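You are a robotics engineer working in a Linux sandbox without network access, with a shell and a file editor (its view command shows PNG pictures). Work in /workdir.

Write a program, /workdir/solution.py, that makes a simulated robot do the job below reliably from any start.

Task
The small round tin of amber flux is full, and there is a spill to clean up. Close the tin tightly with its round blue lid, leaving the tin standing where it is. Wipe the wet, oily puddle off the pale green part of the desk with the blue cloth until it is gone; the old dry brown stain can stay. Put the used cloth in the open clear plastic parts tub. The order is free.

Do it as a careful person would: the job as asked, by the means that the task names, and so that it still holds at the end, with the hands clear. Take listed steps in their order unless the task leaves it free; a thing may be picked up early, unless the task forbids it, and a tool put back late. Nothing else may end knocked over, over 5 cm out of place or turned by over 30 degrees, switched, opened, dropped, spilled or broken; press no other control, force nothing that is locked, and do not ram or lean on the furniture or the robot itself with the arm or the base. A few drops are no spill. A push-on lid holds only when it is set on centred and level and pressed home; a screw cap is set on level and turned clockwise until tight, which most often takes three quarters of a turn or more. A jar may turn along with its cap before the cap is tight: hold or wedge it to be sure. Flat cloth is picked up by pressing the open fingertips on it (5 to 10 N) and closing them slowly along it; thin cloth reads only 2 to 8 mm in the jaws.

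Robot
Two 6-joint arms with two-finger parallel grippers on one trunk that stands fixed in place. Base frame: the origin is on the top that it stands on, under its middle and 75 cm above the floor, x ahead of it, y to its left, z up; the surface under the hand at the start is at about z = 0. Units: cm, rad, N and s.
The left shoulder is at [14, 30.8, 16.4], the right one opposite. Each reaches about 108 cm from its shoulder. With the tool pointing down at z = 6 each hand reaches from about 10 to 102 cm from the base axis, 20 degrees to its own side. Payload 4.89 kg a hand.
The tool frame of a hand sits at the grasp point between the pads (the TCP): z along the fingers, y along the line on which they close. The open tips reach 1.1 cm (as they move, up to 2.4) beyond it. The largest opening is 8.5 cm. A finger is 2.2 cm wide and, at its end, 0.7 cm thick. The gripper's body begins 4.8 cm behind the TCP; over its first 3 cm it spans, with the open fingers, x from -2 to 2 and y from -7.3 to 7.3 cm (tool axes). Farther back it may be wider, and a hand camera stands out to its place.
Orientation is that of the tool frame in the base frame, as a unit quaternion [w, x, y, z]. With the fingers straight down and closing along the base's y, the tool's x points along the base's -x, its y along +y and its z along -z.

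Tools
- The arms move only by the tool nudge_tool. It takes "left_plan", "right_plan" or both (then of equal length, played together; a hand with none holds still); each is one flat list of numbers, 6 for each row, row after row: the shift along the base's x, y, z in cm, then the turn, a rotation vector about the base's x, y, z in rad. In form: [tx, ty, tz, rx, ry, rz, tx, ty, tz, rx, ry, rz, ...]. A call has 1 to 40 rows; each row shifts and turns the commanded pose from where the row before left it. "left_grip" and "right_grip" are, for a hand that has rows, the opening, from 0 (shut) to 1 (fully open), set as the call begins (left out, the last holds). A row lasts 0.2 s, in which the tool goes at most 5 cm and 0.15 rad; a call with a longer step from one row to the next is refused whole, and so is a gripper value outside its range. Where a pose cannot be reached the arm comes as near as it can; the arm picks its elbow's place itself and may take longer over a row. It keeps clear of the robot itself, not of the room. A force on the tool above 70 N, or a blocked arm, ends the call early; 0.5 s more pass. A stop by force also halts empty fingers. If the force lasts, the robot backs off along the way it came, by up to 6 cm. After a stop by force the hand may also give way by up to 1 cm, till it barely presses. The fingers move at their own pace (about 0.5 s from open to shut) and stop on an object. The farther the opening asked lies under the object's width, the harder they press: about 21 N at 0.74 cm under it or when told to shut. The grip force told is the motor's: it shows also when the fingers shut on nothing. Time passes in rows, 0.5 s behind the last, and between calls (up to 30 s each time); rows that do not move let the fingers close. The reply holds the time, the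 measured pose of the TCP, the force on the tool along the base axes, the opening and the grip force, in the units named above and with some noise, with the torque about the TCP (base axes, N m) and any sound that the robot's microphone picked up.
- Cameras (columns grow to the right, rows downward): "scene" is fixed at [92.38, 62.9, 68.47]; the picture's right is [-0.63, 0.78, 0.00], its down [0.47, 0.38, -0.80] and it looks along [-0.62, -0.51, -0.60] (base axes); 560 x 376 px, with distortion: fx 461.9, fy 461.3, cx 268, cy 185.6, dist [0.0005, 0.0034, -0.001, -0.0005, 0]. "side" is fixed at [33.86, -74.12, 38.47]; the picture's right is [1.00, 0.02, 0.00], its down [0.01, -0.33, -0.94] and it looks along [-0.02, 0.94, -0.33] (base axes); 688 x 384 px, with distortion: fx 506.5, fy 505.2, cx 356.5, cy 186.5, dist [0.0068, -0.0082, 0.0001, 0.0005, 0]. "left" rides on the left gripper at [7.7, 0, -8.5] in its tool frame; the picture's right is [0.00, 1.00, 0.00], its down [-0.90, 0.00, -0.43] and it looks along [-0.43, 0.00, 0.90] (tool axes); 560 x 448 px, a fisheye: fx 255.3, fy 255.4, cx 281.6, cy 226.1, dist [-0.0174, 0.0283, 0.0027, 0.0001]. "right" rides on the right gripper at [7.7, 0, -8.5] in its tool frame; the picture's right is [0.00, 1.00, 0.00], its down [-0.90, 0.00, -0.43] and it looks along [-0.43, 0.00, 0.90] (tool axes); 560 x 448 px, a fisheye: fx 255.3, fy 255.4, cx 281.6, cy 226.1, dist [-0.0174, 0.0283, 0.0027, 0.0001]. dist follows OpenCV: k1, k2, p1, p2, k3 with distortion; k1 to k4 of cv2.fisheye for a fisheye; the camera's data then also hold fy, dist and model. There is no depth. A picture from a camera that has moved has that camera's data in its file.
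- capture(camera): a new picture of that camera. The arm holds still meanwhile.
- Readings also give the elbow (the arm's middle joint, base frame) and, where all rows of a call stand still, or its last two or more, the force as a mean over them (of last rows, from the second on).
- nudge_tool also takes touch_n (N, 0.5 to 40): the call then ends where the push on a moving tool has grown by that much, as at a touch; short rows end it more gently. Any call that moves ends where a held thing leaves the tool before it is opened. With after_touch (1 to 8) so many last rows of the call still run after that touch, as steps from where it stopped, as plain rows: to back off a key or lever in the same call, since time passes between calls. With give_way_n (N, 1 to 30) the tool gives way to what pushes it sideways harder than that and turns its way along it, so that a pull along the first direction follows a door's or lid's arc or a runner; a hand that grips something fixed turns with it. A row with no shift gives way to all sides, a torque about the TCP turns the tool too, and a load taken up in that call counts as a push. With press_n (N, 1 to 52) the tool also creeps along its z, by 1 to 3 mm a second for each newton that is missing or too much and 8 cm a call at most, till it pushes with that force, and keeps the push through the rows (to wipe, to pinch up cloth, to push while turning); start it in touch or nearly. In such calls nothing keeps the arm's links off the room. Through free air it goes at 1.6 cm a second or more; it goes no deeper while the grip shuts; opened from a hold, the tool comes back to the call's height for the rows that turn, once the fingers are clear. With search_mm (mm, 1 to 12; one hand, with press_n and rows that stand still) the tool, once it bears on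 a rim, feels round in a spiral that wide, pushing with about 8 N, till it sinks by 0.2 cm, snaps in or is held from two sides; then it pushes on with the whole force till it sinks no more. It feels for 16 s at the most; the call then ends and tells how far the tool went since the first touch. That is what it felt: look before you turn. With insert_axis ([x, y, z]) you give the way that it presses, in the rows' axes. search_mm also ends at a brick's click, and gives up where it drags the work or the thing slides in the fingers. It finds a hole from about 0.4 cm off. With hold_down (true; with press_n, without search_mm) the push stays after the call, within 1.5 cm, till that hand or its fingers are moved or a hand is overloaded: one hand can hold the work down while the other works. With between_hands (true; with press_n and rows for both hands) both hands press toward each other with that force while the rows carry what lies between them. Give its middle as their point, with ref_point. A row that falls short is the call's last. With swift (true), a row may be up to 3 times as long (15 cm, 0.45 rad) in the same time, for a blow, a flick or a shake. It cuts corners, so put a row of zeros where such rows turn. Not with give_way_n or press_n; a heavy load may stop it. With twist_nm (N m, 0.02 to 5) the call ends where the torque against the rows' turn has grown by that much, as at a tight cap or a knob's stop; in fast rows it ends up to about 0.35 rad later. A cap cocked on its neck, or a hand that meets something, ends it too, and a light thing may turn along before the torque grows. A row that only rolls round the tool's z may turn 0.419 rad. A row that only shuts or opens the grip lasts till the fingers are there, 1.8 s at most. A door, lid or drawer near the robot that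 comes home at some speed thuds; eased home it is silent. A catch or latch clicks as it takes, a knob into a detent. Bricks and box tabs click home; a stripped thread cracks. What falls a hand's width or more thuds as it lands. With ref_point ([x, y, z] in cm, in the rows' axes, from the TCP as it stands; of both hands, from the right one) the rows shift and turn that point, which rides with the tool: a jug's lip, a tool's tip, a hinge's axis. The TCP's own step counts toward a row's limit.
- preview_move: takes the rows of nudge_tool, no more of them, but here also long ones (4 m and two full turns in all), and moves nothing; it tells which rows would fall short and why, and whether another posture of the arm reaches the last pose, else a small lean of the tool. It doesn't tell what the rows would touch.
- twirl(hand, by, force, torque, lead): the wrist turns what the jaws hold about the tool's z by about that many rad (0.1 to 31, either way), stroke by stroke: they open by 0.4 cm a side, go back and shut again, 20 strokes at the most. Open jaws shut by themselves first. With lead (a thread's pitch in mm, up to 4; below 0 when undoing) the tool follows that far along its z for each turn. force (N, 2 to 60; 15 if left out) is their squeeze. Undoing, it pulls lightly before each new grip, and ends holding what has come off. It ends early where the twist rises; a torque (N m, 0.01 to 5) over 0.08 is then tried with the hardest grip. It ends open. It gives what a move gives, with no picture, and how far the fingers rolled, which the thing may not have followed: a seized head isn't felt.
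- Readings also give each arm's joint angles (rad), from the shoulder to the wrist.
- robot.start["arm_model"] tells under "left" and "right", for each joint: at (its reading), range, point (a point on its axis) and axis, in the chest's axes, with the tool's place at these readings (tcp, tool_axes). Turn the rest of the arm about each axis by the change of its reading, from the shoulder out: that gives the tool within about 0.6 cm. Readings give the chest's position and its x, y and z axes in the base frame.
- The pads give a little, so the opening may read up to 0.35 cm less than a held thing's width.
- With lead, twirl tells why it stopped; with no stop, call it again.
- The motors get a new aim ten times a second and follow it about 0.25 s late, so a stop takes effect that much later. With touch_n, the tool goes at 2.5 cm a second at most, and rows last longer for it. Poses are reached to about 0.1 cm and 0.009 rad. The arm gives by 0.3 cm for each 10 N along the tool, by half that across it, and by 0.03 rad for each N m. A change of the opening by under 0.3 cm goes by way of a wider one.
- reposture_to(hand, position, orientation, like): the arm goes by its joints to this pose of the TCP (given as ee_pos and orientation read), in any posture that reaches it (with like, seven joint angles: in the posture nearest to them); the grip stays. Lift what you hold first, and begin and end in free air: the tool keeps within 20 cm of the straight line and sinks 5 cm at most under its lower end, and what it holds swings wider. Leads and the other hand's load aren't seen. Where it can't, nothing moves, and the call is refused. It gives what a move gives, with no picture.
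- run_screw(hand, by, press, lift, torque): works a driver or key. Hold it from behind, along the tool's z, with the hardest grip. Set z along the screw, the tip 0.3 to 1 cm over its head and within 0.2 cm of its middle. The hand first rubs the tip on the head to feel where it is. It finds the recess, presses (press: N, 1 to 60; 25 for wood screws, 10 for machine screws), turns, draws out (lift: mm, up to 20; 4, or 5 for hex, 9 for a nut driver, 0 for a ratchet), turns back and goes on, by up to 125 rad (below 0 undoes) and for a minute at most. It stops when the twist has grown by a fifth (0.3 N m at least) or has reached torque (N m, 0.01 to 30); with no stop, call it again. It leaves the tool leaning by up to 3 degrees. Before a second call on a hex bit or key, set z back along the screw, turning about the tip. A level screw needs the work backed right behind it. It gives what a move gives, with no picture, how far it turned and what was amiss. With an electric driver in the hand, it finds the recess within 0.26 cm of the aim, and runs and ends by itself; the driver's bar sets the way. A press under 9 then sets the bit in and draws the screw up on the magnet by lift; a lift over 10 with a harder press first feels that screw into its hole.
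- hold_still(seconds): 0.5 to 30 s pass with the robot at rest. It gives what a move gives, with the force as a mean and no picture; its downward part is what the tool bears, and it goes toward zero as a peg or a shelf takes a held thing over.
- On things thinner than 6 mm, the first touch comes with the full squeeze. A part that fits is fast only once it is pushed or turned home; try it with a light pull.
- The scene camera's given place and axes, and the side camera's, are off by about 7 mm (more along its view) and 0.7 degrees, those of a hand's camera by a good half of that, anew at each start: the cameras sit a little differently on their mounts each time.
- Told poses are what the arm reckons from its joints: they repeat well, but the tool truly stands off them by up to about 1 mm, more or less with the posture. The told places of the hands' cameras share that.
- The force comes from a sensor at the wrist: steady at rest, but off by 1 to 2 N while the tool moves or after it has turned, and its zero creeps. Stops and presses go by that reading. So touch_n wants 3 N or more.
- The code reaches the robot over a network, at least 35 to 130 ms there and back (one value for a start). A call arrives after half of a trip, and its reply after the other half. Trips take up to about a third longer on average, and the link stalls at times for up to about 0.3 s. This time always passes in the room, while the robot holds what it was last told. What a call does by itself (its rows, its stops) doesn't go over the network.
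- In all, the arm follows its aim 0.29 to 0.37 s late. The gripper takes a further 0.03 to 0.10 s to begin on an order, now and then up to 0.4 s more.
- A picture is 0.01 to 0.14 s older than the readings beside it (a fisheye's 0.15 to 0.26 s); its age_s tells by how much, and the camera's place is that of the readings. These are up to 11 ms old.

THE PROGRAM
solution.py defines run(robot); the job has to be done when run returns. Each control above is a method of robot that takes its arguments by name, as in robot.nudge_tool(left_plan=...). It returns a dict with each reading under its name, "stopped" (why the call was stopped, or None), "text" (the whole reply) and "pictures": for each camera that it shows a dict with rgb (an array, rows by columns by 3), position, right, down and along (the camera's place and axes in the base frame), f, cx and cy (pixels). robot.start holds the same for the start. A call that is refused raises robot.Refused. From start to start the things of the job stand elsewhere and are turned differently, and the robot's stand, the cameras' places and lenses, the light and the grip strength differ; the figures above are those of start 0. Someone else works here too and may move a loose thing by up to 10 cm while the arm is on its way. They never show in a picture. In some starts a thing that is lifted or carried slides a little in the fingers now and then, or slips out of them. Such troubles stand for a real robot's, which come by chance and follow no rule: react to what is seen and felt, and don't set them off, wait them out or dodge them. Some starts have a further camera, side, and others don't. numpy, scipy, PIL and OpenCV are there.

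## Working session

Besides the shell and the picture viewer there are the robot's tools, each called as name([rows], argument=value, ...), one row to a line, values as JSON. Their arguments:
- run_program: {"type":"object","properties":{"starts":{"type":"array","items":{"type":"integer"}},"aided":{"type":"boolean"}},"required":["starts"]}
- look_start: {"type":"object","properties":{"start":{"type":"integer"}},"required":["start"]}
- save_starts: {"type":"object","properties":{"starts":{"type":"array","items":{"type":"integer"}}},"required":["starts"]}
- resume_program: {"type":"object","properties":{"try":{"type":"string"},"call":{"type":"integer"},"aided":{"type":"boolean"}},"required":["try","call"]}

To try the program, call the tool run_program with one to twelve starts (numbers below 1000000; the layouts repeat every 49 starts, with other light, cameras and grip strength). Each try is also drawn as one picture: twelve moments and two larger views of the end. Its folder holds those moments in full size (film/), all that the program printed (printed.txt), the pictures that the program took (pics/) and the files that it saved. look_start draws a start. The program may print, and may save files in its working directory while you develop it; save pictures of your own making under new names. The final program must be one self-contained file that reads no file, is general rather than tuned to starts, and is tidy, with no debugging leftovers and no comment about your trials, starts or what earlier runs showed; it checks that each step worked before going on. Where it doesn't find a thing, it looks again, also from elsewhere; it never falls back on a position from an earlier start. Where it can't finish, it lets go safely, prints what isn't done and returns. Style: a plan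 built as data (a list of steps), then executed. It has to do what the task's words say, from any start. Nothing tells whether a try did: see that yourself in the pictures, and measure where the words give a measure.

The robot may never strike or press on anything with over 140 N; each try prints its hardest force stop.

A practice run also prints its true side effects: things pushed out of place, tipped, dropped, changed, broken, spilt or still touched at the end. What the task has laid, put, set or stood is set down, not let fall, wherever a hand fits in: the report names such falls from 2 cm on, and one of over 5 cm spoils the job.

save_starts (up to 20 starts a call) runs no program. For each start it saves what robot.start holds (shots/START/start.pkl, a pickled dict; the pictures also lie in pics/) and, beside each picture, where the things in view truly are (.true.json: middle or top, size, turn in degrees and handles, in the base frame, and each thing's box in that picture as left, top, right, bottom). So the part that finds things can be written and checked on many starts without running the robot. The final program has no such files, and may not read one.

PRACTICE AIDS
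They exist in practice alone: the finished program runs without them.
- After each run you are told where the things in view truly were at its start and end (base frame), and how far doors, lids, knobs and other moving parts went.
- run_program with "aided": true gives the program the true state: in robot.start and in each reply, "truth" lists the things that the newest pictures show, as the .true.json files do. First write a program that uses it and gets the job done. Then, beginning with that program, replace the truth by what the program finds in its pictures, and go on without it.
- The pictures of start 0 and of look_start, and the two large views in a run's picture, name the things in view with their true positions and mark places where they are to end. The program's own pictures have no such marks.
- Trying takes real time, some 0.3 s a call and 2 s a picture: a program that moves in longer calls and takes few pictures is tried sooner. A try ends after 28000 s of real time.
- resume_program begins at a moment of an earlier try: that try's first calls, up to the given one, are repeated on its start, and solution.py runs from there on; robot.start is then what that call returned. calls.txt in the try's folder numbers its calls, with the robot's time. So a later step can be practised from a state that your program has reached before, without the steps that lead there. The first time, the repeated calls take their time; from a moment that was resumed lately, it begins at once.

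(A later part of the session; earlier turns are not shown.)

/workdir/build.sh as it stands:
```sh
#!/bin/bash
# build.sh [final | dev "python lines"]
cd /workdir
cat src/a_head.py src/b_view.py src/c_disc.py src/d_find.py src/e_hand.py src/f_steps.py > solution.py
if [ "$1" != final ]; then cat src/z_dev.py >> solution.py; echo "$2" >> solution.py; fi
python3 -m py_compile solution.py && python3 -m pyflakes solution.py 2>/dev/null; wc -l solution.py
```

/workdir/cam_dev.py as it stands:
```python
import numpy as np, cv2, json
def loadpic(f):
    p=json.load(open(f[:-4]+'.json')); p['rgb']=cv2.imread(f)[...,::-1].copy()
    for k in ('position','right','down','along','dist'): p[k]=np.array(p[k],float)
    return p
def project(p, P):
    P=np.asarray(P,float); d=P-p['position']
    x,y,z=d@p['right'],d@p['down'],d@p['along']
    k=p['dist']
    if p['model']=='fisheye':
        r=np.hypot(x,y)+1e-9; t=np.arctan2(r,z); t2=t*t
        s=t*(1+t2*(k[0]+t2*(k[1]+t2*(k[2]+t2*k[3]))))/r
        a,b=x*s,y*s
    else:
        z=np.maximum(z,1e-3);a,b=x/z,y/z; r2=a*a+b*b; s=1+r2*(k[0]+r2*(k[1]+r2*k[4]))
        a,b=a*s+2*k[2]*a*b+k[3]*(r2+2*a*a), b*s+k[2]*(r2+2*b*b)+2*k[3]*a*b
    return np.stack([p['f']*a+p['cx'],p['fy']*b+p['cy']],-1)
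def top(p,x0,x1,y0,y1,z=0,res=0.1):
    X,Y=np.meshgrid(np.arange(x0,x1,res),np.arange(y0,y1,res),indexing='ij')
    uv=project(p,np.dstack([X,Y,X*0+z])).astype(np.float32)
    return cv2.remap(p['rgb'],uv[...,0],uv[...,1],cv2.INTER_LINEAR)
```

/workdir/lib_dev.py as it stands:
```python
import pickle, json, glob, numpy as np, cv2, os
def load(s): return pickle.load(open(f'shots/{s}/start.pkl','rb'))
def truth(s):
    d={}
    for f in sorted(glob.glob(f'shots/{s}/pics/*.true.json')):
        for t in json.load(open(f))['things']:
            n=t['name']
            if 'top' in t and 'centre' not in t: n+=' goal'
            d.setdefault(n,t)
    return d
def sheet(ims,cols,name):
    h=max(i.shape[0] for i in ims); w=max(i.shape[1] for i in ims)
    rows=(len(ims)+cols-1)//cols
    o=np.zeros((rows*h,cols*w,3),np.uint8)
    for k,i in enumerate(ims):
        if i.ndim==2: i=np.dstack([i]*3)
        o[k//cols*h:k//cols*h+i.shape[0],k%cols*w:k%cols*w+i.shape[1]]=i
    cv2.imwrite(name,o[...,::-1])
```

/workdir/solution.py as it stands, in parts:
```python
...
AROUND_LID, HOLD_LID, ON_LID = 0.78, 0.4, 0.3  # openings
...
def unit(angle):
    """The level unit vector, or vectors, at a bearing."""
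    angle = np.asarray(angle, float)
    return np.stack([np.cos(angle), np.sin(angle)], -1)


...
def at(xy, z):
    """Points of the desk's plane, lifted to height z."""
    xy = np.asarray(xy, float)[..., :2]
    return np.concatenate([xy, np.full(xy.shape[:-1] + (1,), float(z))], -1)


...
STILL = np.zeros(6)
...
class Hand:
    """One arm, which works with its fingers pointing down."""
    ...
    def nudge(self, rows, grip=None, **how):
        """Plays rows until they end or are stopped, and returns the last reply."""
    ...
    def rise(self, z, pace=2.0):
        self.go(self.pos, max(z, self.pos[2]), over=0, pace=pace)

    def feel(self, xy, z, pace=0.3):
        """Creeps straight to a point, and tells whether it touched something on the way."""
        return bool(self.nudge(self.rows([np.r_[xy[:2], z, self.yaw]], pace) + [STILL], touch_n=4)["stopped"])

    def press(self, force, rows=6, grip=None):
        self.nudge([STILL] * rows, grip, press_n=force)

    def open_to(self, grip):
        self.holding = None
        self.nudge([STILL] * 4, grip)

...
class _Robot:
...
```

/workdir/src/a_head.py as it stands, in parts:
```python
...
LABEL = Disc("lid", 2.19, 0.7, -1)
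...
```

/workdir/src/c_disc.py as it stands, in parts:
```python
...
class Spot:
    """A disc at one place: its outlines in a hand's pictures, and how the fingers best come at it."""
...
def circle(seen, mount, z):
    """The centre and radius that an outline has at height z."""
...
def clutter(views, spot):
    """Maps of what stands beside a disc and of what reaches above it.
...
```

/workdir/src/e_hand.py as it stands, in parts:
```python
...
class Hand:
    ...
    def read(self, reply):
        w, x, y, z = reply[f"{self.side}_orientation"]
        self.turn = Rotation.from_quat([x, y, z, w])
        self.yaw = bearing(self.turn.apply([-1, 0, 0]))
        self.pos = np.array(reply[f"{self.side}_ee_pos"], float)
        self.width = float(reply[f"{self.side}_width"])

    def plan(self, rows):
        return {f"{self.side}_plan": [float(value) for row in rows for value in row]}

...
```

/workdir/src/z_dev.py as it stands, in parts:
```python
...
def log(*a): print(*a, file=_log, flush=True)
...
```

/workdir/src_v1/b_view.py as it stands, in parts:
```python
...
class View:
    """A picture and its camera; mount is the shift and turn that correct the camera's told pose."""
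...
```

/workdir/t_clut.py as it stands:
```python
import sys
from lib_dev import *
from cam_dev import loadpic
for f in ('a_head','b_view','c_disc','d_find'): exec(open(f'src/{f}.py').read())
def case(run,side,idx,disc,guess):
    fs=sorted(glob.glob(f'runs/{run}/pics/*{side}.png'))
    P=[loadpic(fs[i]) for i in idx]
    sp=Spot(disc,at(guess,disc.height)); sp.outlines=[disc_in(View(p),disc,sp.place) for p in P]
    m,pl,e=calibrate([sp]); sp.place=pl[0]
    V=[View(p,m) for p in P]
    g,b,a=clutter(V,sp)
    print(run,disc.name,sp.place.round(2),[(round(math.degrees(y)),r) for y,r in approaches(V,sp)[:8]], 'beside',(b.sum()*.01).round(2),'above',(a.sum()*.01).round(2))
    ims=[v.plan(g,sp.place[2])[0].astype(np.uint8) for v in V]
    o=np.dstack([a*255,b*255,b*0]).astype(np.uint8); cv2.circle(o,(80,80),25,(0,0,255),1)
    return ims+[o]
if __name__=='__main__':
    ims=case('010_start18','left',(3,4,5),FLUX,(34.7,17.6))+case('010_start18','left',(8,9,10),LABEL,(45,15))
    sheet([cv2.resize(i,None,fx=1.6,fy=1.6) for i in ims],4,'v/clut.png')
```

run_program(starts=[4,21,29,3], aided=true)

```text
start 4: the program ran to its end; ended at 524 s after 324 calls; force stops 0; side effects: none; picture: runs/016_start4/film.png
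truly, at the start (base frame, cm): flux tin middle [19.9, 27.2, 0.9], turned 77.0 degrees; microfibre cloth middle [50.7, 45.2, 0.3], its own corners [[61.8, 35.2, 0.3], [61.0, 55.6, 0.3], [40.4, 54.8, 0.3], [41.2, 34.4, 0.4]], 100% lying open; clear parts tub top [46.8, -13.9, 1.6], turned 125.0 degrees; soldering iron button middle [35.4, -1.8, 4.4], slid to -0.0 (shut 0.0, open 0.1); black pen middle [50.7, 4.0, 0.8], turned 55.0 degrees; cordless soldering iron middle [35.4, 0.0, 3.4], turned 90.0 degrees; pink plastic hook middle [46.4, -3.8, 0.7], turned -120.0 degrees; white power bank middle [57.9, 6.5, 1.3], turned 34.0 degrees; flux tin lid middle [50.0, 15.0, 0.3], turned 90.0 degrees; pink pull tab middle [45.3, -9.8, 1.8], turned -144.0 degrees; soldering iron stand middle [35.4, -2.8, 2.0], turned 90.0 degrees; spare slide switch middle [52.8, -10.2, 2.0], turned 33.0 degrees; clear parts tub middle [46.9, -13.8, 4.1], turned 125.0 degrees; precision screwdriver middle [55.8, -9.4, 0.9], turned 61.0 degrees; patterned trimmer body middle [46.6, -14.1, 2.7], turned -169.0 degrees; black plastic cap middle [61.7, -3.7, 0.9], turned 45.0 degrees
truly, at the end (base frame, cm): flux tin middle [19.9, 27.2, 0.9], turned 77.0 degrees; microfibre cloth middle [47.4, -14.0, 5.0], its own corners [[55.8, -13.9, 1.9], [50.0, -8.2, 2.3], [42.1, -12.8, 3.3], [44.6, -17.9, 4.9]], 31% lying open; clear parts tub top [46.9, -13.9, 1.6], turned 125.0 degrees; clear parts tub middle [46.9, -13.9, 4.1], turned 125.0 degrees; patterned trimmer body middle [46.6, -14.1, 2.7], turned -169.0 degrees; spare slide switch middle [52.8, -10.2, 2.0], turned 33.0 degrees; black trimmer stand middle [45.5, -19.4, 3.1], turned 125.0 degrees; pink pull tab middle [45.3, -9.8, 1.8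], turned -144.0 degrees; precision screwdriver middle [55.8, -9.4, 0.9], turned 61.0 degrees; wire nippers handle middle [46.4, -19.1, 0.8], turned to 0.0 degrees (shut -10.0, open 0.0); trimmer power button middle [57.9, -20.1, 1.0], slid to -0.0 (shut 0.0, open 0.1); trimmer cover middle [59.4, -17.6, 1.0], turned 57.0 degrees; wire nippers middle [43.9, -19.0, 0.9], turned 116.0 degrees; pink plastic hook middle [46.4, -3.8, 0.7], turned -120.0 degrees; wooden pry stick middle [43.9, -24.9, 1.2], turned 54.0 degrees; trimmer housing middle [54.3, -27.1, 1.0], turned 100.0 degrees
truly, parts that move: soldering iron button slides from 0 (shut) to 1 (open) mm: -0 at the start, -0 to -0 on the way, -0 at the end; vise wing screw turns from 5160 (shut) to -2160 (open) degrees: -0 at the start, -0 to -0 on the way, -0 at the end; vise jaw slides from -9 (shut) to 22 (open) mm: -0 at the start, -0 to -0 on the way, -0 at the end; circuit board spring contact slides from -1 (shut) to 2 (open) mm: -0.3 at the start, -0.3 to -0.3 on the way, -0.3 at the end; curved tweezers leg turns from 0 (shut) to 3 (open) degrees: -0 at the start, -0 to -0 on the way, -0 at the end; cell charger spring contact slides from -1 (shut) to 2 (open) mm: -0.6 at the start, -0.6 to -0.6 on the way, -0.6 at the end; charger button slides from 0 (shut) to 1 (open) mm: -0 at the start, -0 to -0 on the way, -0 at the end; wire nippers handle turns from -10 (shut) to 0 (open) degrees: 0 at the start, 0 to 0 on the way, 0 at the end
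carry_lid: the lid has slid in the fingers
carry_lid: the lid has slid in the fingers
put_back: the lid slipped out of the fingers
settle_lid: the fingers met something beside the lid
settle_lid: the fingers met something beside the lid
settle_lid: the fingers met something beside the lid
settle_lid: the fingers met something beside the lid
settle_lid: the fingers met something beside the lid
settle_lid: the fingers met something beside the lid
settle_lid: the fingers met something beside the lid
settle_lid: the fingers met something beside the lid
NOT DONE: close the tin
done: wipe up the puddle
done: put the cloth in the tub

start 21: the program ran to its end; ended at 319 s after 187 calls; force stops 0; side effects: none; picture: runs/016_start21/film.png
truly, at the start (base frame, cm): flux tin middle [35.2, 22.9, 0.9], turned 4.0 degrees; microfibre cloth middle [45.7, 40.2, 0.3], its own corners [[56.8, 30.2, 0.3], [56.0, 50.6, 0.3], [35.4, 49.8, 0.3], [36.2, 29.4, 0.4]], 100% lying open; clear parts tub top [41.8, -18.9, 1.6], turned 125.0 degrees; white power bank middle [52.9, 1.5, 1.3], turned 34.0 degrees; black pen middle [45.7, -1.0, 0.8], turned 55.0 degrees; flux tin lid middle [45.0, 10.0, 0.3], turned 90.0 degrees; pink plastic hook middle [41.4, -8.8, 0.7], turned -120.0 degrees; soldering iron button middle [30.4, -6.8, 4.4], slid to -0.0 (shut 0.0, open 0.1); black plastic cap middle [56.7, -8.7, 0.9], turned 45.0 degrees; spare slide switch middle [47.8, -15.2, 2.0], turned 33.0 degrees; cordless soldering iron middle [30.4, -5.0, 3.4], turned 90.0 degrees; precision screwdriver middle [50.8, -14.4, 0.9], turned 61.0 degrees; pink pull tab middle [40.3, -14.8, 1.8], turned -144.0 degrees; clear parts tub middle [41.9, -18.8, 4.1], turned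 125.0 degrees; soldering iron stand middle [30.4, -7.8, 2.0], turned 90.0 degrees; patterned trimmer body middle [41.6, -19.1, 2.7], turned -169.0 degrees
truly, at the end (base frame, cm): flux tin middle [35.1, 22.6, 0.9], turned 2.0 degrees; microfibre cloth middle [41.7, -18.1, 4.9], its own corners [[50.0, -19.6, 4.0], [43.9, -11.8, 2.3], [37.1, -16.9, 2.2], [39.5, -26.2, 3.1]], 32% lying open; clear parts tub top [41.8, -18.8, 1.6], turned 125.0 degrees; clear parts tub middle [41.8, -18.8, 4.1], turned 125.0 degrees; patterned trimmer body middle [41.6, -19.1, 2.7], turned -169.0 degrees; spare slide switch middle [47.8, -15.2, 2.0], turned 33.0 degrees; black trimmer stand middle [40.5, -24.4, 3.1], turned 125.0 degrees; pink pull tab middle [40.3, -14.8, 1.8], turned -144.0 degrees; precision screwdriver middle [50.8, -14.4, 0.9], turned 61.0 degrees; wire nippers handle middle [41.4, -24.1, 0.8], turned to 0.0 degrees (shut -10.0, open 0.0); trimmer power button middle [52.9, -25.1, 1.0], slid to -0.0 (shut 0.0, open 0.1); trimmer cover middle [54.4, -22.6, 1.0], turned 57.0 degrees; wire nippers middle [38.9, -24.0, 0.9], turned 116.0 degrees; pink plastic hook middle [41.4, -8.8, 0.7], turned -120.0 degrees; wooden pry stick middle [38.9, -29.9, 1.2], turned 54.0 degrees; trimmer housing middle [49.3, -32.1, 1.0], turned 100.0 degrees
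truly, parts that move: soldering iron button slides from 0 (shut) to 1 (open) mm: -0 at the start, -0 to -0 on the way, -0 at the end; vise wing screw turns from 5160 (shut) to -2160 (open) degrees: -0 at the start, -0 to -0 on the way, -0 at the end; curved tweezers leg turns from 0 (shut) to 3 (open) degrees: -0 at the start, -0 to -0 on the way, -0 at the end; vise jaw slides from -9 (shut) to 22 (open) mm: -0 at the start, -0 to -0 on the way, -0 at the end; trimmer power button slides from 0 (shut) to 1 (open) mm: -0 at the start, -0 to -0 on the way, -0 at the end; cell charger spring contact slides from -1 (shut) to 2 (open) mm: -0.6 at the start, -0.6 to -0.6 on the way, -0.6 at the end; charger button slides from 0 (shut) to 1 (open) mm: -0 at the start, -0 to -0 on the way, -0 at the end; power bank button slides from 0 (shut) to 1 (open) mm: -0 at the start, -0 to -0 on the way, -0 at the end
press_lid: the lid did not go home
done: close the tin
done: wipe up the puddle
done: put the cloth in the tub

start 29: the program ran to its end; ended at 315 s after 172 calls; force stops 0; side effects: none; picture: runs/016_start29/film.png
truly, at the start (base frame, cm): flux tin middle [14.8, 27.0, 0.9], turned -113.0 degrees; microfibre cloth middle [45.7, 45.2, 0.3], its own corners [[56.8, 35.2, 0.3], [56.0, 55.6, 0.3], [35.4, 54.8, 0.3], [36.2, 34.4, 0.4]], 100% lying open; clear parts tub top [41.8, -13.9, 1.6], turned 125.0 degrees; cell charger plug middle [22.5, 52.7, 5.6], turned 0.0 degrees; black pen middle [45.7, 4.0, 0.8], turned 55.0 degrees; white power bank middle [52.9, 6.5, 1.3], turned 34.0 degrees; pink plastic hook middle [41.4, -3.8, 0.7], turned -120.0 degrees; spare slide switch middle [47.8, -10.2, 2.0], turned 33.0 degrees; soldering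 iron button middle [30.4, -1.8, 4.4], slid to -0.0 (shut 0.0, open 0.1); black plastic cap middle [56.7, -3.7, 0.9], turned 45.0 degrees; precision screwdriver middle [50.8, -9.4, 0.9], turned 61.0 degrees; pink pull tab middle [40.3, -9.8, 1.8], turned -144.0 degrees; flux tin lid middle [45.0, 15.0, 0.3], turned 90.0 degrees; clear parts tub middle [41.9, -13.8, 4.1], turned 125.0 degrees; cordless soldering iron middle [30.4, 0.0, 3.4], turned 90.0 degrees; patterned trimmer body middle [41.6, -14.1, 2.7], turned -169.0 degrees
truly, at the end (base frame, cm): flux tin middle [14.8, 27.1, 0.9], turned -113.0 degrees; microfibre cloth middle [41.2, -14.0, 4.6], its own corners [[49.7, -14.6, 1.9], [45.8, -9.1, 1.9], [35.8, -13.8, 3.5], [39.1, -19.4, 4.5]], 38% lying open; clear parts tub top [41.9, -13.9, 1.6], turned 125.0 degrees; clear parts tub middle [41.9, -13.9, 4.1], turned 125.0 degrees; patterned trimmer body middle [41.6, -14.1, 2.7], turned -169.0 degrees; spare slide switch middle [47.8, -10.2, 2.0], turned 33.0 degrees; black trimmer stand middle [40.5, -19.4, 3.1], turned 125.0 degrees; pink pull tab middle [40.3, -9.8, 1.8], turned -144.0 degrees; precision screwdriver middle [50.8, -9.4, 0.9], turned 61.0 degrees; wire nippers handle middle [41.4, -19.1, 0.8], turned to 0.0 degrees (shut -10.0, open 0.0); trimmer power button middle [52.9, -20.1, 1.0], slid to -0.0 (shut 0.0, open 0.1); trimmer cover middle [54.4, -17.6, 1.0], turned 57.0 degrees; wire nippers middle [38.9, -19.0, 0.9], turned 116.0 degrees; pink plastic hook middle [41.4, -3.8, 0.7], turned -120.0 degrees; wooden pry stick middle [38.9, -24.9, 1.2], turned 54.0 degrees; trimmer housing middle [49.3, -27.1, 1.0], turned 100.0 degrees
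truly, parts that move: soldering iron button slides from 0 (shut) to 1 (open) mm: -0 at the start, -0 to -0 on the way, -0 at the end; vise wing screw turns from 5160 (shut) to -2160 (open) degrees: -0 at the start, -0 to -0 on the way, -0 at the end; circuit board spring contact slides from -1 (shut) to 2 (open) mm: -0.3 at the start, -0.3 to -0.3 on the way, -0.3 at the end; vise jaw slides from -9 (shut) to 22 (open) mm: -0 at the start, -0 to -0 on the way, -0 at the end; curved tweezers leg turns from 0 (shut) to 3 (open) degrees: -0 at the start, -0 to -0 on the way, -0 at the end; cell charger spring contact slides from -1 (shut) to 2 (open) mm: -0.6 at the start, -0.6 to -0.6 on the way, -0.6 at the end; trimmer power button slides from 0 (shut) to 1 (open) mm: -0 at the start, -0 to -0 on the way, -0 at the end; charger button slides from 0 (shut) to 1 (open) mm: -0 at the start, -0 to -0 on the way, -0 at the end
study_tin: the left hand did not arrive: stopped in row 7 (left hand): the arm was blocked; the commanded pose is now the measured one
find_lid: the left hand did not arrive: stopped in row 5 (left hand): the arm was blocked (upper arm on something outside); the commanded pose is now the measured one
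carry_lid: the lid slipped out of the fingers
done: close the tin
done: wipe up the puddle
done: put the cloth in the tub

start 3: the program ran to its end; ended at 256 s after 156 calls; force stops 0; side effects: none; picture: runs/016_start3/film.png
truly, at the start (base frame, cm): flux tin middle [56.1, 12.7, 0.9], turned -80.0 degrees; microfibre cloth middle [45.7, 40.2, 0.3], its own corners [[56.8, 30.2, 0.3], [56.0, 50.6, 0.3], [35.4, 49.8, 0.3], [36.2, 29.4, 0.4]], 100% lying open; clear parts tub top [41.8, -18.9, 1.6], turned 125.0 degrees; black plastic cap middle [56.7, -8.7, 0.9], turned 45.0 degrees; spare slide switch middle [47.8, -15.2, 2.0], turned 33.0 degrees; precision screwdriver middle [50.8, -14.4, 0.9], turned 61.0 degrees; white power bank middle [52.9, 1.5, 1.3], turned 34.0 degrees; clear parts tub middle [41.9, -18.8, 4.1], turned 125.0 degrees; black pen middle [45.7, -1.0, 0.8], turned 55.0 degrees; patterned trimmer body middle [41.6, -19.1, 2.7], turned -169.0 degrees; trimmer cover middle [54.4, -22.6, 1.0], turned 57.0 degrees; pink pull tab middle [40.3, -14.8, 1.8], turned -144.0 degrees; pink plastic hook middle [41.4, -8.8, 0.7], turned -120.0 degrees; trimmer power button middle [52.9, -25.1, 1.0], slid to -0.0 (shut 0.0, open 0.1); black trimmer stand middle [40.5, -24.4, 3.1], turned 125.0 degrees; wire nippers handle middle [41.4, -24.1, 0.8], turned to 0.0 degrees (shut -10.0, open 0.0)
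truly, at the end (base frame, cm): flux tin middle [56.2, 12.7, 0.9], turned -80.0 degrees; microfibre cloth middle [40.7, -18.3, 5.4], its own corners [[46.9, -14.5, 2.3], [43.6, -14.9, 1.8], [35.3, -21.6, 1.9], [41.9, -22.9, 2.4]], 29% lying open; clear parts tub top [41.8, -18.8, 1.6], turned 125.0 degrees; clear parts tub middle [41.8, -18.8, 4.1], turned 125.0 degrees; patterned trimmer body middle [41.6, -19.1, 2.7], turned -169.0 degrees; spare slide switch middle [47.8, -15.2, 2.0], turned 33.0 degrees; black trimmer stand middle [40.5, -24.4, 3.1], turned 125.0 degrees; pink pull tab middle [40.3, -14.8, 1.8], turned -144.0 degrees; precision screwdriver middle [50.8, -14.4, 0.9], turned 61.0 degrees; wire nippers handle middle [41.4, -24.1, 0.8], turned to 0.0 degrees (shut -10.0, open 0.0); trimmer power button middle [52.9, -25.1, 1.0], slid to -0.0 (shut 0.0, open 0.1); trimmer cover middle [54.4, -22.6, 1.0], turned 57.0 degrees; wire nippers middle [38.9, -24.0, 0.9], turned 116.0 degrees; pink plastic hook middle [41.4, -8.8, 0.7], turned -120.0 degrees; wooden pry stick middle [38.9, -29.9, 1.2], turned 54.0 degrees; trimmer housing middle [49.3, -32.1, 1.0], turned 100.0 degrees
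truly, parts that move: trimmer power button slides from 0 (shut) to 1 (open) mm: -0 at the start, -0 to -0 on the way, -0 at the end; wire nippers handle turns from -10 (shut) to 0 (open) degrees: 0 at the start, 0 to 0 on the way, 0 at the end; vise wing screw turns from 5160 (shut) to -2160 (open) degrees: -0 at the start, -0 to -0 on the way, -0 at the end; curved tweezers leg turns from 0 (shut) to 3 (open) degrees: -0 at the start, -0 to -0 on the way, -0 at the end; vise jaw slides from -9 (shut) to 22 (open) mm: -0 at the start, -0 to -0 on the way, -0 at the end; soldering iron button slides from 0 (shut) to 1 (open) mm: -0 at the start, -0 to -0 on the way, -0 at the end; cell charger spring contact slides from -1 (shut) to 2 (open) mm: -0.6 at the start, -0.6 to -0.6 on the way, -0.6 at the end; slide switch knob slides from 0 (shut) to 3 (open) mm: -0 at the start, -0 to -0 on the way, -0 at the end
carry_lid: the lid slipped out of the fingers
done: close the tin
done: wipe up the puddle
done: put the cloth in the tub
```

```bash
cd /workdir; echo "### 29"; grep -n " l [0-9]* " runs/016_start29/log.txt | head -8 | cut -c1-230; sed -n 4,24p runs/016_start29/log.txt | cut -c1-200;  echo "### 4"; grep -n "" runs/016_start4/log.txt | sed -n '/== grip_lid/,/!! Setback the fingers/p' | grep -v "calibrate\|capture\|approaches\|preview" | awk '/== grip_lid|== carry_lid|== put_back/{p=1} /== find_lid/{p=0} p||/!!|meeting/' | cut -c1-170 | head -70; echo;  grep -B9 -m1 "!! Setback the fingers" runs/016_start4/log.txt | cut -c1-200
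```

```text
### 29
8:3 9.2 l 19  [44.71, 15.06, 19.99] F [-0.1, 0.4, -0.1] w 8.52 0.1  
13:5 18.5 l 40  [-1.79, 108.79, 29.96] F [0.8, 0.0, -0.1] w 8.52 0.2  
14:6 19.6 l 2  [-1.76, 108.79, 29.96] F [0.7, -0.2, -0.3] w 8.52 0.0  
18:10 28.1 l 9  [-9.9, 107.34, 29.86] F [0.6, 0.0, -0.3] w 8.52 0.0 stopped in row 7 (left hand): the arm was blocked; the commanded pose  ['the left upper arm leant on something, up to 47 N', 'hardest press of base, trunk or arm 
25:14 35.4 l 7  [-10.24, 107.3, 29.86] F [-0.1, -0.8, -0.4] w 8.52 0.1 stopped in row 5 (left hand): the arm was blocked (upper arm on someth ['the left upper arm leant on something, up to 74 N', 'hardest press of base, trunk or a
200:140 227.3 l 39  [44.31, 25.98, 15.75] F [0.5, 0.1, -0.8] w 8.52 0.1  ['the left upper arm leant on something, up to 34 N', 'hardest press of base, trunk or arm so far: 71 N', 'stops so far: 2']
212:143 230.9 l 12  [50.57, 45.39, 18.03] F [0.5, -0.1, -0.1] w 8.52 0.1  ['hardest press of base, trunk or arm so far: 71 N', 'stops so far: 2']
216:145 233.7 l 9 {'left_grip': 0.8} [45.74, 45.0, 8.96] F [0.3, -0.5, -0.3] w 6.84 0.1  ['hardest press of base, trunk or arm so far: 71 N', 'stops so far: 2']
      TRUE clear parts tub [41.9, -13.8, 4.1] 0
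      TRUE cordless soldering iron [30.4, 0.0, 3.4] 0
== find_lid
1 4.6 r 18  [61.98, -36.0, 30.0] F [0.1, 0.0, -0.2] w 8.52 0.0  
3 9.2 l 19  [44.71, 15.06, 19.99] F [-0.1, 0.4, -0.1] w 8.52 0.1  
4 capture left pic 1
    label_near [44.95 14.89  0.7 ]
== settle_lid
== find_tin
5 18.5 l 40  [-1.79, 108.79, 29.96] F [0.8, 0.0, -0.1] w 8.52 0.2  
6 19.6 l 2  [-1.76, 108.79, 29.96] F [0.7, -0.2, -0.3] w 8.52 0.0  
8 25.9 r 27  [16.1, 26.26, 20.02] F [-0.1, -0.2, -0.2] w 8.52 0.1  
9 capture right pic 2
== study_tin
10 28.1 l 9  [-9.9, 107.34, 29.86] F [0.6, 0.0, -0.3] w 8.52 0.0 stopped in row 7 (left hand): the arm was blocked; the commanded pose  ['the left upper arm leant on something, up to 47 N', 'hardest p
!! Setback the left hand did not arrive: stopped in row 7 (left hand): the arm was blocked; the commanded pose is now the measured one
== put_back
11 29.9 r 4 {'right_grip': 0.78} [16.1, 26.24, 20.05] F [0.1, -0.5, 0.0] w 6.6 0.1  ['the left upper arm leant on something, up to 54 N', 'hardest press of base, trunk or arm so far: 54 N', 'stops so 
12 32.0 r 7  [16.1, 26.24, 20.05] F [0.0, -0.4, 0.2] w 6.6 0.1  ['the left upper arm leant on something, up to 39 N', 'hardest press of base, trunk or arm so far: 54 N', 'stops so far: 1']
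13 33.6 r 4 {'right_grip': 0.78} [16.1, 26.24, 20.05] F [0.0, -0.3, 0.2] w 6.6 0.0  ['the left upper arm leant on something, up to 39 N', 'hardest press of base, trunk or arm so far: 54 N', 'stops so 
== find_lid
### 4
53:== grip_lid
54:44 69.4 r 7 {'right_grip': 0.78} [50.05, 15.08, 3.94] F [-0.5, 0.4, -0.1] w 6.6 0.2  
56:46 72.5 r 12 {'touch_n': 4} [50.03, 15.06, 1.73] F [0.6, 0.5, 0.6] w 6.6 0.4 stopped in row 12 (right hand): the force on the tool changed by as mu 
57:47 74.7 r 7  [50.03, 15.04, 2.14] F [0.7, -0.1, -0.4] w 6.6 0.0  
58:48 76.5 r 4 {'right_grip': 0.4} [50.03, 15.04, 2.13] F [0.6, 0.0, -0.6] w 5.12 39.6  
59:      TRUE flux tin lid [50.0, 15.1, 0.4] 1
61:    label_in_hand [-0.074, 0.009, 1.425]
62:== carry_lid
63:50 81.6 r 21  [20.06, 27.23, 7.46] F [1.1, -0.7, -1.7] w 5.12 38.6  
64:      TRUE flux tin lid [20.1, 27.2, 5.7] 1
66:    label_in_hand [-0.116, -0.088, 1.425]
67:!! Setback the lid has slid in the fingers
68:== put_back
69:52 86.4 r 19  [50.05, 15.05, 7.55] F [0.7, -0.3, 0.2] w 5.08 38.5  
70:      TRUE flux tin lid [50.0, 15.0, 5.8] 0
71:53 90.1 r 16 {'touch_n': 4} [50.07, 15.09, 2.1] F [0.0, -0.5, 1.3] w 5.08 39.4 stopped in row 16 (right hand): the force on the tool changed by as mu 
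72:      TRUE flux tin lid [50.0, 15.1, 0.3] 0
73:54 91.9 r 4 {'right_grip': 0.78} [50.07, 15.1, 2.1] F [-0.1, 0.2, -0.4] w 6.68 0.1  
74:55 94.5 r 9  [50.04, 15.08, 7.52] F [0.3, 0.4, 0.0] w 6.68 0.2  
75:56 96.1 r 4 {'right_grip': 0.78} [50.04, 15.08, 7.52] F [0.8, 0.1, -0.1] w 6.68 0.0  
91:    meeting (array([50.14, 15.16,  0.78]), 0.02727794516741966)
131:== grip_lid
132:107 161.3 r 7 {'right_grip': 0.78} [50.09, 15.23, 3.97] F [-0.3, 0.3, -0.2] w 6.68 0.0  
134:109 164.3 r 12 {'touch_n': 4} [50.08, 15.13, 1.69] F [0.6, -0.5, 0.9] w 6.72 0.4 stopped in row 12 (right hand): the force on the tool changed by as mu 
135:110 166.5 r 7  [50.08, 15.11, 2.12] F [0.4, -0.1, -0.3] w 6.68 0.1  
136:111 168.3 r 4 {'right_grip': 0.4} [50.07, 15.1, 2.11] F [0.3, 0.6, 0.1] w 5.08 38.6  
137:      TRUE flux tin lid [50.0, 15.1, 0.4] 0
139:    label_in_hand [-0.027, 0.023, 1.398]
140:== carry_lid
141:113 173.5 r 21  [19.96, 27.37, 7.47] F [1.5, -0.5, -0.4] w 5.04 38.2  
142:      TRUE flux tin lid [20.1, 27.5, 5.3] 3
144:    label_in_hand [0.017, -0.103, 1.397]
145:!! Setback the lid has slid in the fingers
146:== put_back
147:115 175.9 r 20  [30.42, 23.06, 7.57] F [0.6, -0.9, -0.3] w 3.4 0.0 stopped in row 9 (right hand): the held thing left the tool; the comma 
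148:      TRUE flux tin lid [27.8, 25.6, 1.9] 38
149:!! Setback the lid slipped out of the fingers
171:    meeting (array([27.73, 25.65,  2.36]), 0.03188377431737166)
175:!! Setback the fingers met something beside the lid

131 capture right pic 38
    label_near [28.2  25.03  0.7 ]
133 200.8 r 12  [28.18, 26.39, 11.04] F [0.1, -0.4, -0.4] w 6.68 0.1  
134 capture right pic 39
    label_near [28.39 25.53  0.7 ]
    meeting (array([27.73, 25.65,  2.36]), 0.03188377431737166)
    approaches [(45, 0.0), (30, 0.0), (60, 0.0), (75, 0.0), (15, 0.0)]
138 204.7 r 12 {'right_grip': 0.78} [27.7, 25.66, 5.61] F [0.8, 0.0, -0.8] w 6.68 0.0  
139 207.2 r 12 {'touch_n': 4} [27.69, 25.69, 3.96] F [-0.2, -1.3, 0.9] w 6.72 0.3 stopped in row 10 (right hand): the force on the tool changed by as mu 
!! Setback the fingers met something beside the lid
```

```bash
cd /workdir; python3 - <<'EOF'
from t_clut import *
fs=sorted(glob.glob('runs/016_start4/pics/*right.png')); print(len(fs))
import re
L=open('runs/016_start4/log.txt').read()
m=np.array([0.28,0.25,-0.3,0,0,0])
P=[loadpic(fs[i]) for i in (36,37,38)]
V=[View(p) for p in P]
sp=Spot(LABEL,(27.73,25.65,2.36))
g,b,a=clutter(V,sp)
ims=[v.plan(g,2.36)[0].astype(np.uint8) for v in V]
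o=np.dstack([a*255,b*255,b*0]).astype(np.uint8); cv2.circle(o,(80,80),25,(0,0,255),1)
ims=[cv2.resize(i,None,fx=2,fy=2) for i in ims+[o]]
sheet(ims,4,'v/clut.png')
print(truth(4).get('cell charger'))
EOF
grep -A1 "TRUE flux tin lid" runs/016_start4/log.txt | grep TRUE | tail -5; grep "approaches\|touch_n" runs/016_start4/log.txt | sed -n 8,22p | cut -c1-120; echo; sed -n '/== set_lid/,/== check_tin/p' runs/016_start21/log.txt | grep "GOAL\|TRUE\|touch_n\|press_n\|meeting\|!!" | cut -c1-130 | head -40
```

```text
67
None
      TRUE flux tin lid [50.0, 15.1, 0.3] 0
      TRUE flux tin lid [50.0, 15.1, 0.4] 0
      TRUE flux tin lid [20.1, 27.5, 5.3] 3
      TRUE flux tin lid [27.8, 25.6, 1.9] 38
      TRUE flux tin lid [27.8, 25.6, 1.8] 38
    approaches [(45, 0.0), (30, 0.0), (60, 0.0), (75, 0.0), (15, 0.0)]
139 207.2 r 12 {'touch_n': 4} [27.69, 25.69, 3.96] F [-0.2, -1.3, 0.9] w 6.72 0.3 stopped in row 10 (right hand): the fo
    approaches [(45, 0.0), (30, 0.0), (60, 0.0), (60, -3.0), (75, 0.0)]
160 237.1 r 12 {'touch_n': 4} [27.7, 25.65, 3.98] F [-0.7, -0.1, 0.6] w 6.72 0.4 stopped in row 10 (right hand): the for
    approaches [(45, 0.0), (30, 0.0), (60, 0.0), (60, -3.0), (75, 0.0)]
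181 266.5 r 12 {'touch_n': 4} [27.68, 25.69, 3.97] F [0.5, -0.3, 0.8] w 6.72 0.3 stopped in row 9 (right hand): the forc
    approaches [(45, 0.0), (30, 0.0), (60, 0.0), (60, -3.0), (75, 0.0)]
202 295.8 r 12 {'touch_n': 4} [27.76, 25.69, 4.0] F [0.8, 1.0, 1.0] w 6.72 0.4 stopped in row 9 (right hand): the force 
    approaches [(45, 0.0), (30, 0.0), (60, 0.0), (60, -3.0), (75, 0.0)]
223 325.2 r 12 {'touch_n': 4} [27.73, 25.64, 3.93] F [0.4, -0.7, 1.2] w 6.72 0.6 stopped in row 10 (right hand): the for
    approaches [(45, 0.0), (30, 0.0), (60, 0.0), (60, -3.0), (75, 0.0)]
244 354.6 r 12 {'touch_n': 4} [27.7, 25.69, 3.96] F [0.1, -0.4, 0.1] w 6.72 0.3 stopped in row 9 (right hand): the force
    approaches [(45, 0.0), (30, 0.0), (60, 0.0), (60, -3.0), (75, 0.0)]
265 384.1 r 12 {'touch_n': 4} [27.66, 25.65, 3.96] F [-0.6, 1.0, 1.6] w 6.72 0.5 stopped in row 10 (right hand): the for
    approaches [(45, 0.0), (30, 0.0), (60, 0.0), (75, 0.0), (60, -3.0)]

    GOAL [35.14 22.93  3.09] tin [35.17 22.88  1.69] yaw 0.0 0.0
50 63.5 l 11 {'touch_n': 4} [35.03, 22.94, 4.25] F [0.0, -0.4, -0.6] w 5.12 30.7  
      TRUE flux tin lid [35.1, 22.9, 2.5] 0
51 64.8 l 3 {'touch_n': 4} [35.16, 22.95, 4.14] F [0.2, 0.5, 0.0] w 5.12 30.9  
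      TRUE flux tin lid [35.2, 22.9, 2.4] 0
52 67.0 l 12 {'touch_n': 4} [35.2, 22.9, 3.8] F [0.2, -0.4, 0.4] w 5.12 30.9 stopped in row 8 (left hand): the force on the tool c
      TRUE flux tin lid [35.2, 22.9, 2.1] 1
53 70.0 l 12 {'press_n': 7} [35.24, 22.91, 3.76] F [0.7, 0.1, 5.4] w 5.12 30.6  
      TRUE flux tin [35.2, 22.9, 0.9] 1
      TRUE flux tin lid [35.3, 22.9, 2.0] 2
      TRUE flux tin [35.2, 22.9, 0.9] 0
      TRUE flux tin lid [35.3, 22.9, 1.9] 7
57 78.7 l 12 {'touch_n': 4} [35.23, 22.93, 4.69] F [-0.1, -0.1, 1.6] w 2.62 0.5 stopped in row 8 (left hand): the force on the too
      TRUE flux tin lid [35.3, 22.9, 2.0] 0
58 81.8 l 12 {'press_n': 28} [35.4, 22.85, 4.5] F [-1.1, -2.2, 28.2] w 2.75 5.0  
      TRUE flux tin [35.2, 23.0, 0.8] 0
      TRUE flux tin lid [35.4, 23.0, 1.9] 2
      TRUE flux tin [35.2, 23.0, 0.9] 0
      TRUE flux tin lid [35.4, 23.0, 1.9] 8
!! Setback the lid did not go home
    meeting (array([35.4 , 23.03,  2.29]), 0.03491601237745101)
78 113.0 l 22 {'touch_n': 4} [35.2, 22.87, 4.71] F [0.0, 0.7, 1.3] w 2.56 0.1 stopped in row 18 (left hand): the force on the tool
      TRUE flux tin lid [35.4, 23.0, 2.0] 0
79 116.7 l 12 {'press_n': 28} [35.36, 22.78, 4.5] F [0.3, -0.4, 26.8] w 2.69 4.2  
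      TRUE flux tin [35.2, 23.0, 0.8] 0
      TRUE flux tin lid [35.4, 23.0, 1.9] 2
      TRUE flux tin [35.2, 23.0, 0.9] 0
      TRUE flux tin lid [35.4, 23.0, 2.0] 8
86 126.8 l 12 {'touch_n': 4} [35.45, 23.0, 2.79] F [-0.3, 0.7, -0.2] w 6.69 0.0  
      TRUE flux tin lid [35.4, 23.0, 2.0] 9
88 130.1 l 5 {'touch_n': 4} [35.36, 22.99, 3.43] F [0.6, 0.0, -0.2] w 5.12 31.2  
      TRUE flux tin lid [35.3, 23.0, 2.6] 9
89 132.5 l 9 {'touch_n': 4} [35.46, 22.98, 5.33] F [-0.5, -0.3, -0.3] w 5.12 30.4  
      TRUE flux tin lid [35.4, 23.0, 4.5] 9
      TRUE flux tin lid [44.9, 10.0, 6.7] 9
92 139.6 l 16 {'touch_n': 4} [44.96, 10.01, 2.05] F [0.3, -0.1, 1.4] w 5.12 30.4 stopped in row 16 (left hand): the force on the t
      TRUE flux tin lid [44.9, 10.0, 1.2] 9
      TRUE flux tin lid [44.9, 10.0, 0.3] 0
135 190.5 l 12 {'touch_n': 4} [44.86, 10.04, 1.65] F [-0.8, 0.3, 0.9] w 6.66 0.3 stopped in row 12 (left hand): the force on the t
      TRUE flux tin lid [44.9, 10.0, 0.4] 1
```

View /workdir/v/clut.png

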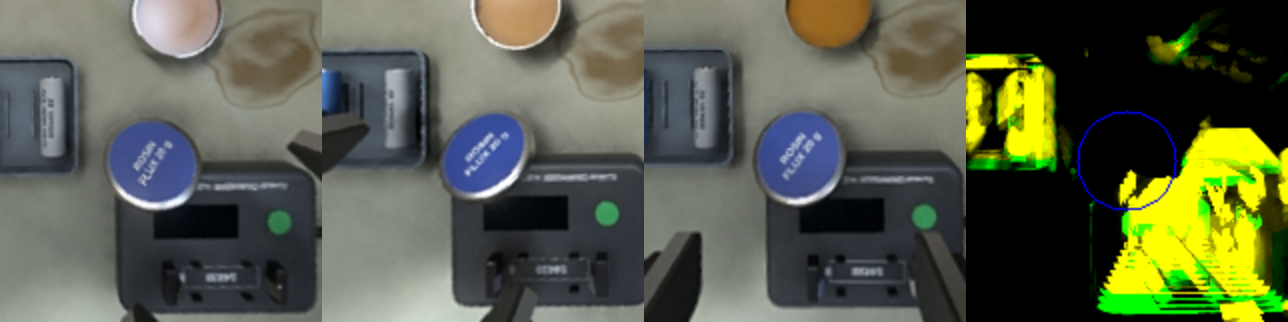

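```bash
cd /workdir; cat > /tmp/exp4.py <<'EOF'
def run(robot):
    r = _Robot(robot); r.start = dict(robot.start)
    h = Hand.__new__(Hand); h.robot, h.side, h.holding, h.base, h.mount, h.heard_snap = r, 'left', None, np.array([6, 42.]), np.zeros(6), False; h.read(robot.start)
    goal = np.array([35.14, 22.93, 3.83]) + ERR
    u = at(unit(0.0), 0); axis = np.cross(u, (0, 0, 1)); up = np.array([0, 0, 1.])
    h.feel(goal - 0.9 * u, goal[2] + 0.35, 0.4)
    lid = -2.1 * up   # lower face's middle from the TCP
    def turn_about(p, a): return p - Rotation.from_rotvec(a * axis).apply(p)
    def move(shift, a, n, **k): return h.nudge([np.r_[shift, a * axis] / n] * n + [STILL], **k)
    err = goal - 0.9 * u + 0.35 * up - h.pos
    move(turn_about(lid, TH) - (0.35 + DEPTH - 2.45 * TH) * up + 0.5 * err, TH, 4)
    move(1.1 * u, 0, 8)
    heel = Rotation.from_rotvec(TH * axis).apply(lid - 2.45 * u)
    move(turn_about(heel, -TH) + 0.15 * u, -TH, 8)
    h.press(7, rows=8)
    h.open_to(AROUND_LID); h.rise(5.6, pace=0.8); h.open_to(ON_LID)
    h.feel(h.pos, 3.7, 0.2); h.press(28, rows=12); h.rise(7.5)
EOF
cat > mkexp.sh <<'EOF'
#!/bin/bash
./build.sh dev "$2" >/dev/null; cat $1 >> solution.py
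EOF
chmod +x mkexp.sh; grep -n "capture" runs/016_start21/log.txt | sed -n 15p; ./mkexp.sh /tmp/exp4.py "ERR=(0.15,0.15,0); TH=0.15; DEPTH=0.25"
```

```text
63:49 capture left pic 15
```

resume_program(try="016_start21", call=49, aided=true)

```text
start 21: the program ran to its end; ended at 88 s after 12 calls; force stops 0; side effects: none; picture: runs/017_start21/film.png
truly, at the start (base frame, cm): flux tin middle [35.2, 22.9, 0.9], turned 4.0 degrees; microfibre cloth middle [45.7, 40.2, 0.3], its own corners [[56.8, 30.2, 0.3], [56.0, 50.6, 0.3], [35.4, 49.8, 0.3], [36.2, 29.4, 0.4]], 100% lying open; clear parts tub top [41.8, -18.9, 1.6], turned 125.0 degrees; white power bank middle [52.9, 1.5, 1.3], turned 34.0 degrees; black pen middle [45.7, -1.0, 0.8], turned 55.0 degrees; flux tin lid middle [45.0, 10.0, 0.3], turned 90.0 degrees; pink plastic hook middle [41.4, -8.8, 0.7], turned -120.0 degrees; soldering iron button middle [30.4, -6.8, 4.4], slid to -0.0 (shut 0.0, open 0.1); black plastic cap middle [56.7, -8.7, 0.9], turned 45.0 degrees; spare slide switch middle [47.8, -15.2, 2.0], turned 33.0 degrees; cordless soldering iron middle [30.4, -5.0, 3.4], turned 90.0 degrees; precision screwdriver middle [50.8, -14.4, 0.9], turned 61.0 degrees; pink pull tab middle [40.3, -14.8, 1.8], turned -144.0 degrees; clear parts tub middle [41.9, -18.8, 4.1], turned 125.0 degrees; soldering iron stand middle [30.4, -7.8, 2.0], turned 90.0 degrees; patterned trimmer body middle [41.6, -19.1, 2.7], turned -169.0 degrees
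truly, at the end (base frame, cm): flux tin middle [35.8, 23.1, 0.9], turned 6.0 degrees; microfibre cloth middle [45.7, 40.2, 0.3], its own corners [[56.8, 30.2, 0.3], [56.0, 50.6, 0.3], [35.4, 49.8, 0.3], [36.2, 29.4, 0.4]], 100% lying open; clear parts tub top [41.8, -18.9, 1.6], turned 125.0 degrees; flux tin lid middle [35.8, 23.1, 1.6], turned 90.0 degrees; cell charger spring contact middle [28.7, 26.2, 3.0], slid to -0.06 (shut -0.1, open 0.2); cell charger middle [27.0, 24.0, 1.9], turned -90.0 degrees; charger button middle [25.8, 27.0, 2.5], slid to -0.0 (shut 0.0, open 0.1); battery cell middle [20.5, 15.4, 0.9], turned 180.0 degrees; battery cell middle [20.5, 11.2, 0.9], turned 180.0 degrees; spare cell tray middle [20.5, 11.0, 0.5], turned 90.0 degrees; cell charger cord middle [23.4, 38.5, 0.7]; battery cell middle [20.5, 7.0, 0.9], turned 180.0 degrees; black pen middle [45.7, -1.0, 0.8], turned 55.0 degrees; cell charger plug middle [22.5, 47.7, 5.6], turned 0.0 degrees; white power bank middle [52.9, 1.5, 1.3], turned 34.0 degrees; brass wool pot middle [23.4, -1.8, 1.6], turned 90.0 degrees
truly, parts that move: soldering iron button slides from 0 (shut) to 1 (open) mm: -0 at the start, -0 to -0 on the way, -0 at the end; vise wing screw turns from 5160 (shut) to -2160 (open) degrees: -0 at the start, -0 to -0 on the way, -0 at the end; curved tweezers leg turns from 0 (shut) to 3 (open) degrees: -0 at the start, -0 to -0 on the way, -0 at the end; vise jaw slides from -9 (shut) to 22 (open) mm: -0 at the start, -0 to -0 on the way, -0 at the end; trimmer power button slides from 0 (shut) to 1 (open) mm: -0 at the start, -0 to -0 on the way, -0 at the end; cell charger spring contact slides from -1 (shut) to 2 (open) mm: -0.6 at the start, -0.6 to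 -0.6 on the way, -0.6 at the end; charger button slides from 0 (shut) to 1 (open) mm: -0 at the start, -0 to -0 on the way, -0 at the end
```

```bash
cd /workdir; cat runs/017*/log.txt | grep -v "cloth\|iron" | cut -c1-130
```

```text
      TRUE flux tin [35.2, 22.9, 0.9] 0
      TRUE flux tin lid [35.2, 22.8, 5.7] 1
1 63.5 l 11 {'touch_n': 4} [34.38, 23.04, 4.23] F [-0.1, -0.3, -0.7] w 5.12 31.0  
      TRUE flux tin lid [34.4, 23.0, 2.5] 0
2 65.2 l 5  [34.03, 23.08, 4.02] F [0.1, 0.2, -0.4] w 5.12 31.0  
      TRUE flux tin lid [34.4, 23.1, 2.3] 9
3 67.7 l 9  [35.14, 23.05, 3.96] F [-0.6, -0.1, -0.5] w 5.12 30.3  
      TRUE flux tin [35.6, 23.0, 0.9] 0
      TRUE flux tin lid [35.5, 23.0, 2.3] 9
4 70.1 l 9  [35.7, 23.04, 3.74] F [-0.6, 0.8, 2.2] w 5.12 30.9  
      TRUE flux tin [35.8, 23.0, 0.9] 0
      TRUE flux tin lid [35.7, 23.0, 2.0] 1
5 72.4 l 8 {'press_n': 7} [35.7, 23.04, 3.69] F [0.2, -0.3, 5.4] w 5.12 30.7  
      TRUE flux tin [35.8, 23.1, 0.8] 0
      TRUE flux tin lid [35.7, 23.0, 2.0] 2
6 74.5 l 4 {'left_grip': 0.78} [35.69, 23.04, 3.71] F [-0.4, 0.3, 0.2] w 6.69 0.0  
      TRUE flux tin [35.8, 23.1, 0.9] 0
7 76.9 l 9  [35.63, 23.06, 5.32] F [-0.1, 0.3, -0.9] w 6.72 0.0  
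8 78.6 l 4 {'left_grip': 0.3} [35.63, 23.06, 5.32] F [-0.3, -0.8, -0.1] w 2.59 0.1  
9 80.8 l 11 {'touch_n': 4} [35.67, 23.06, 4.71] F [0.0, 0.3, 2.0] w 2.62 0.6 stopped in row 7 (left hand): the force on the tool c
      TRUE flux tin lid [35.8, 23.0, 2.0] 2
10 84.0 l 12 {'press_n': 28} [35.78, 23.05, 4.14] F [-3.4, 0.8, 26.2] w 2.59 3.8  ['heard: snap']
      TRUE flux tin [35.9, 23.0, 0.8] 0
      TRUE flux tin lid [35.9, 23.0, 1.5] 0
11 85.6 l 8  [35.67, 23.06, 5.48] F [0.6, 0.7, -0.8] w 2.5 0.0 stopped in row 6 (left hand): the held thing left the tool; the com
      TRUE flux tin [35.8, 23.1, 0.9] 0
      TRUE flux tin lid [35.8, 23.1, 1.6] 0
12 87.9 l 8  [35.73, 23.06, 7.56] F [0.5, 0.1, -0.3] w 2.5 0.1  
```

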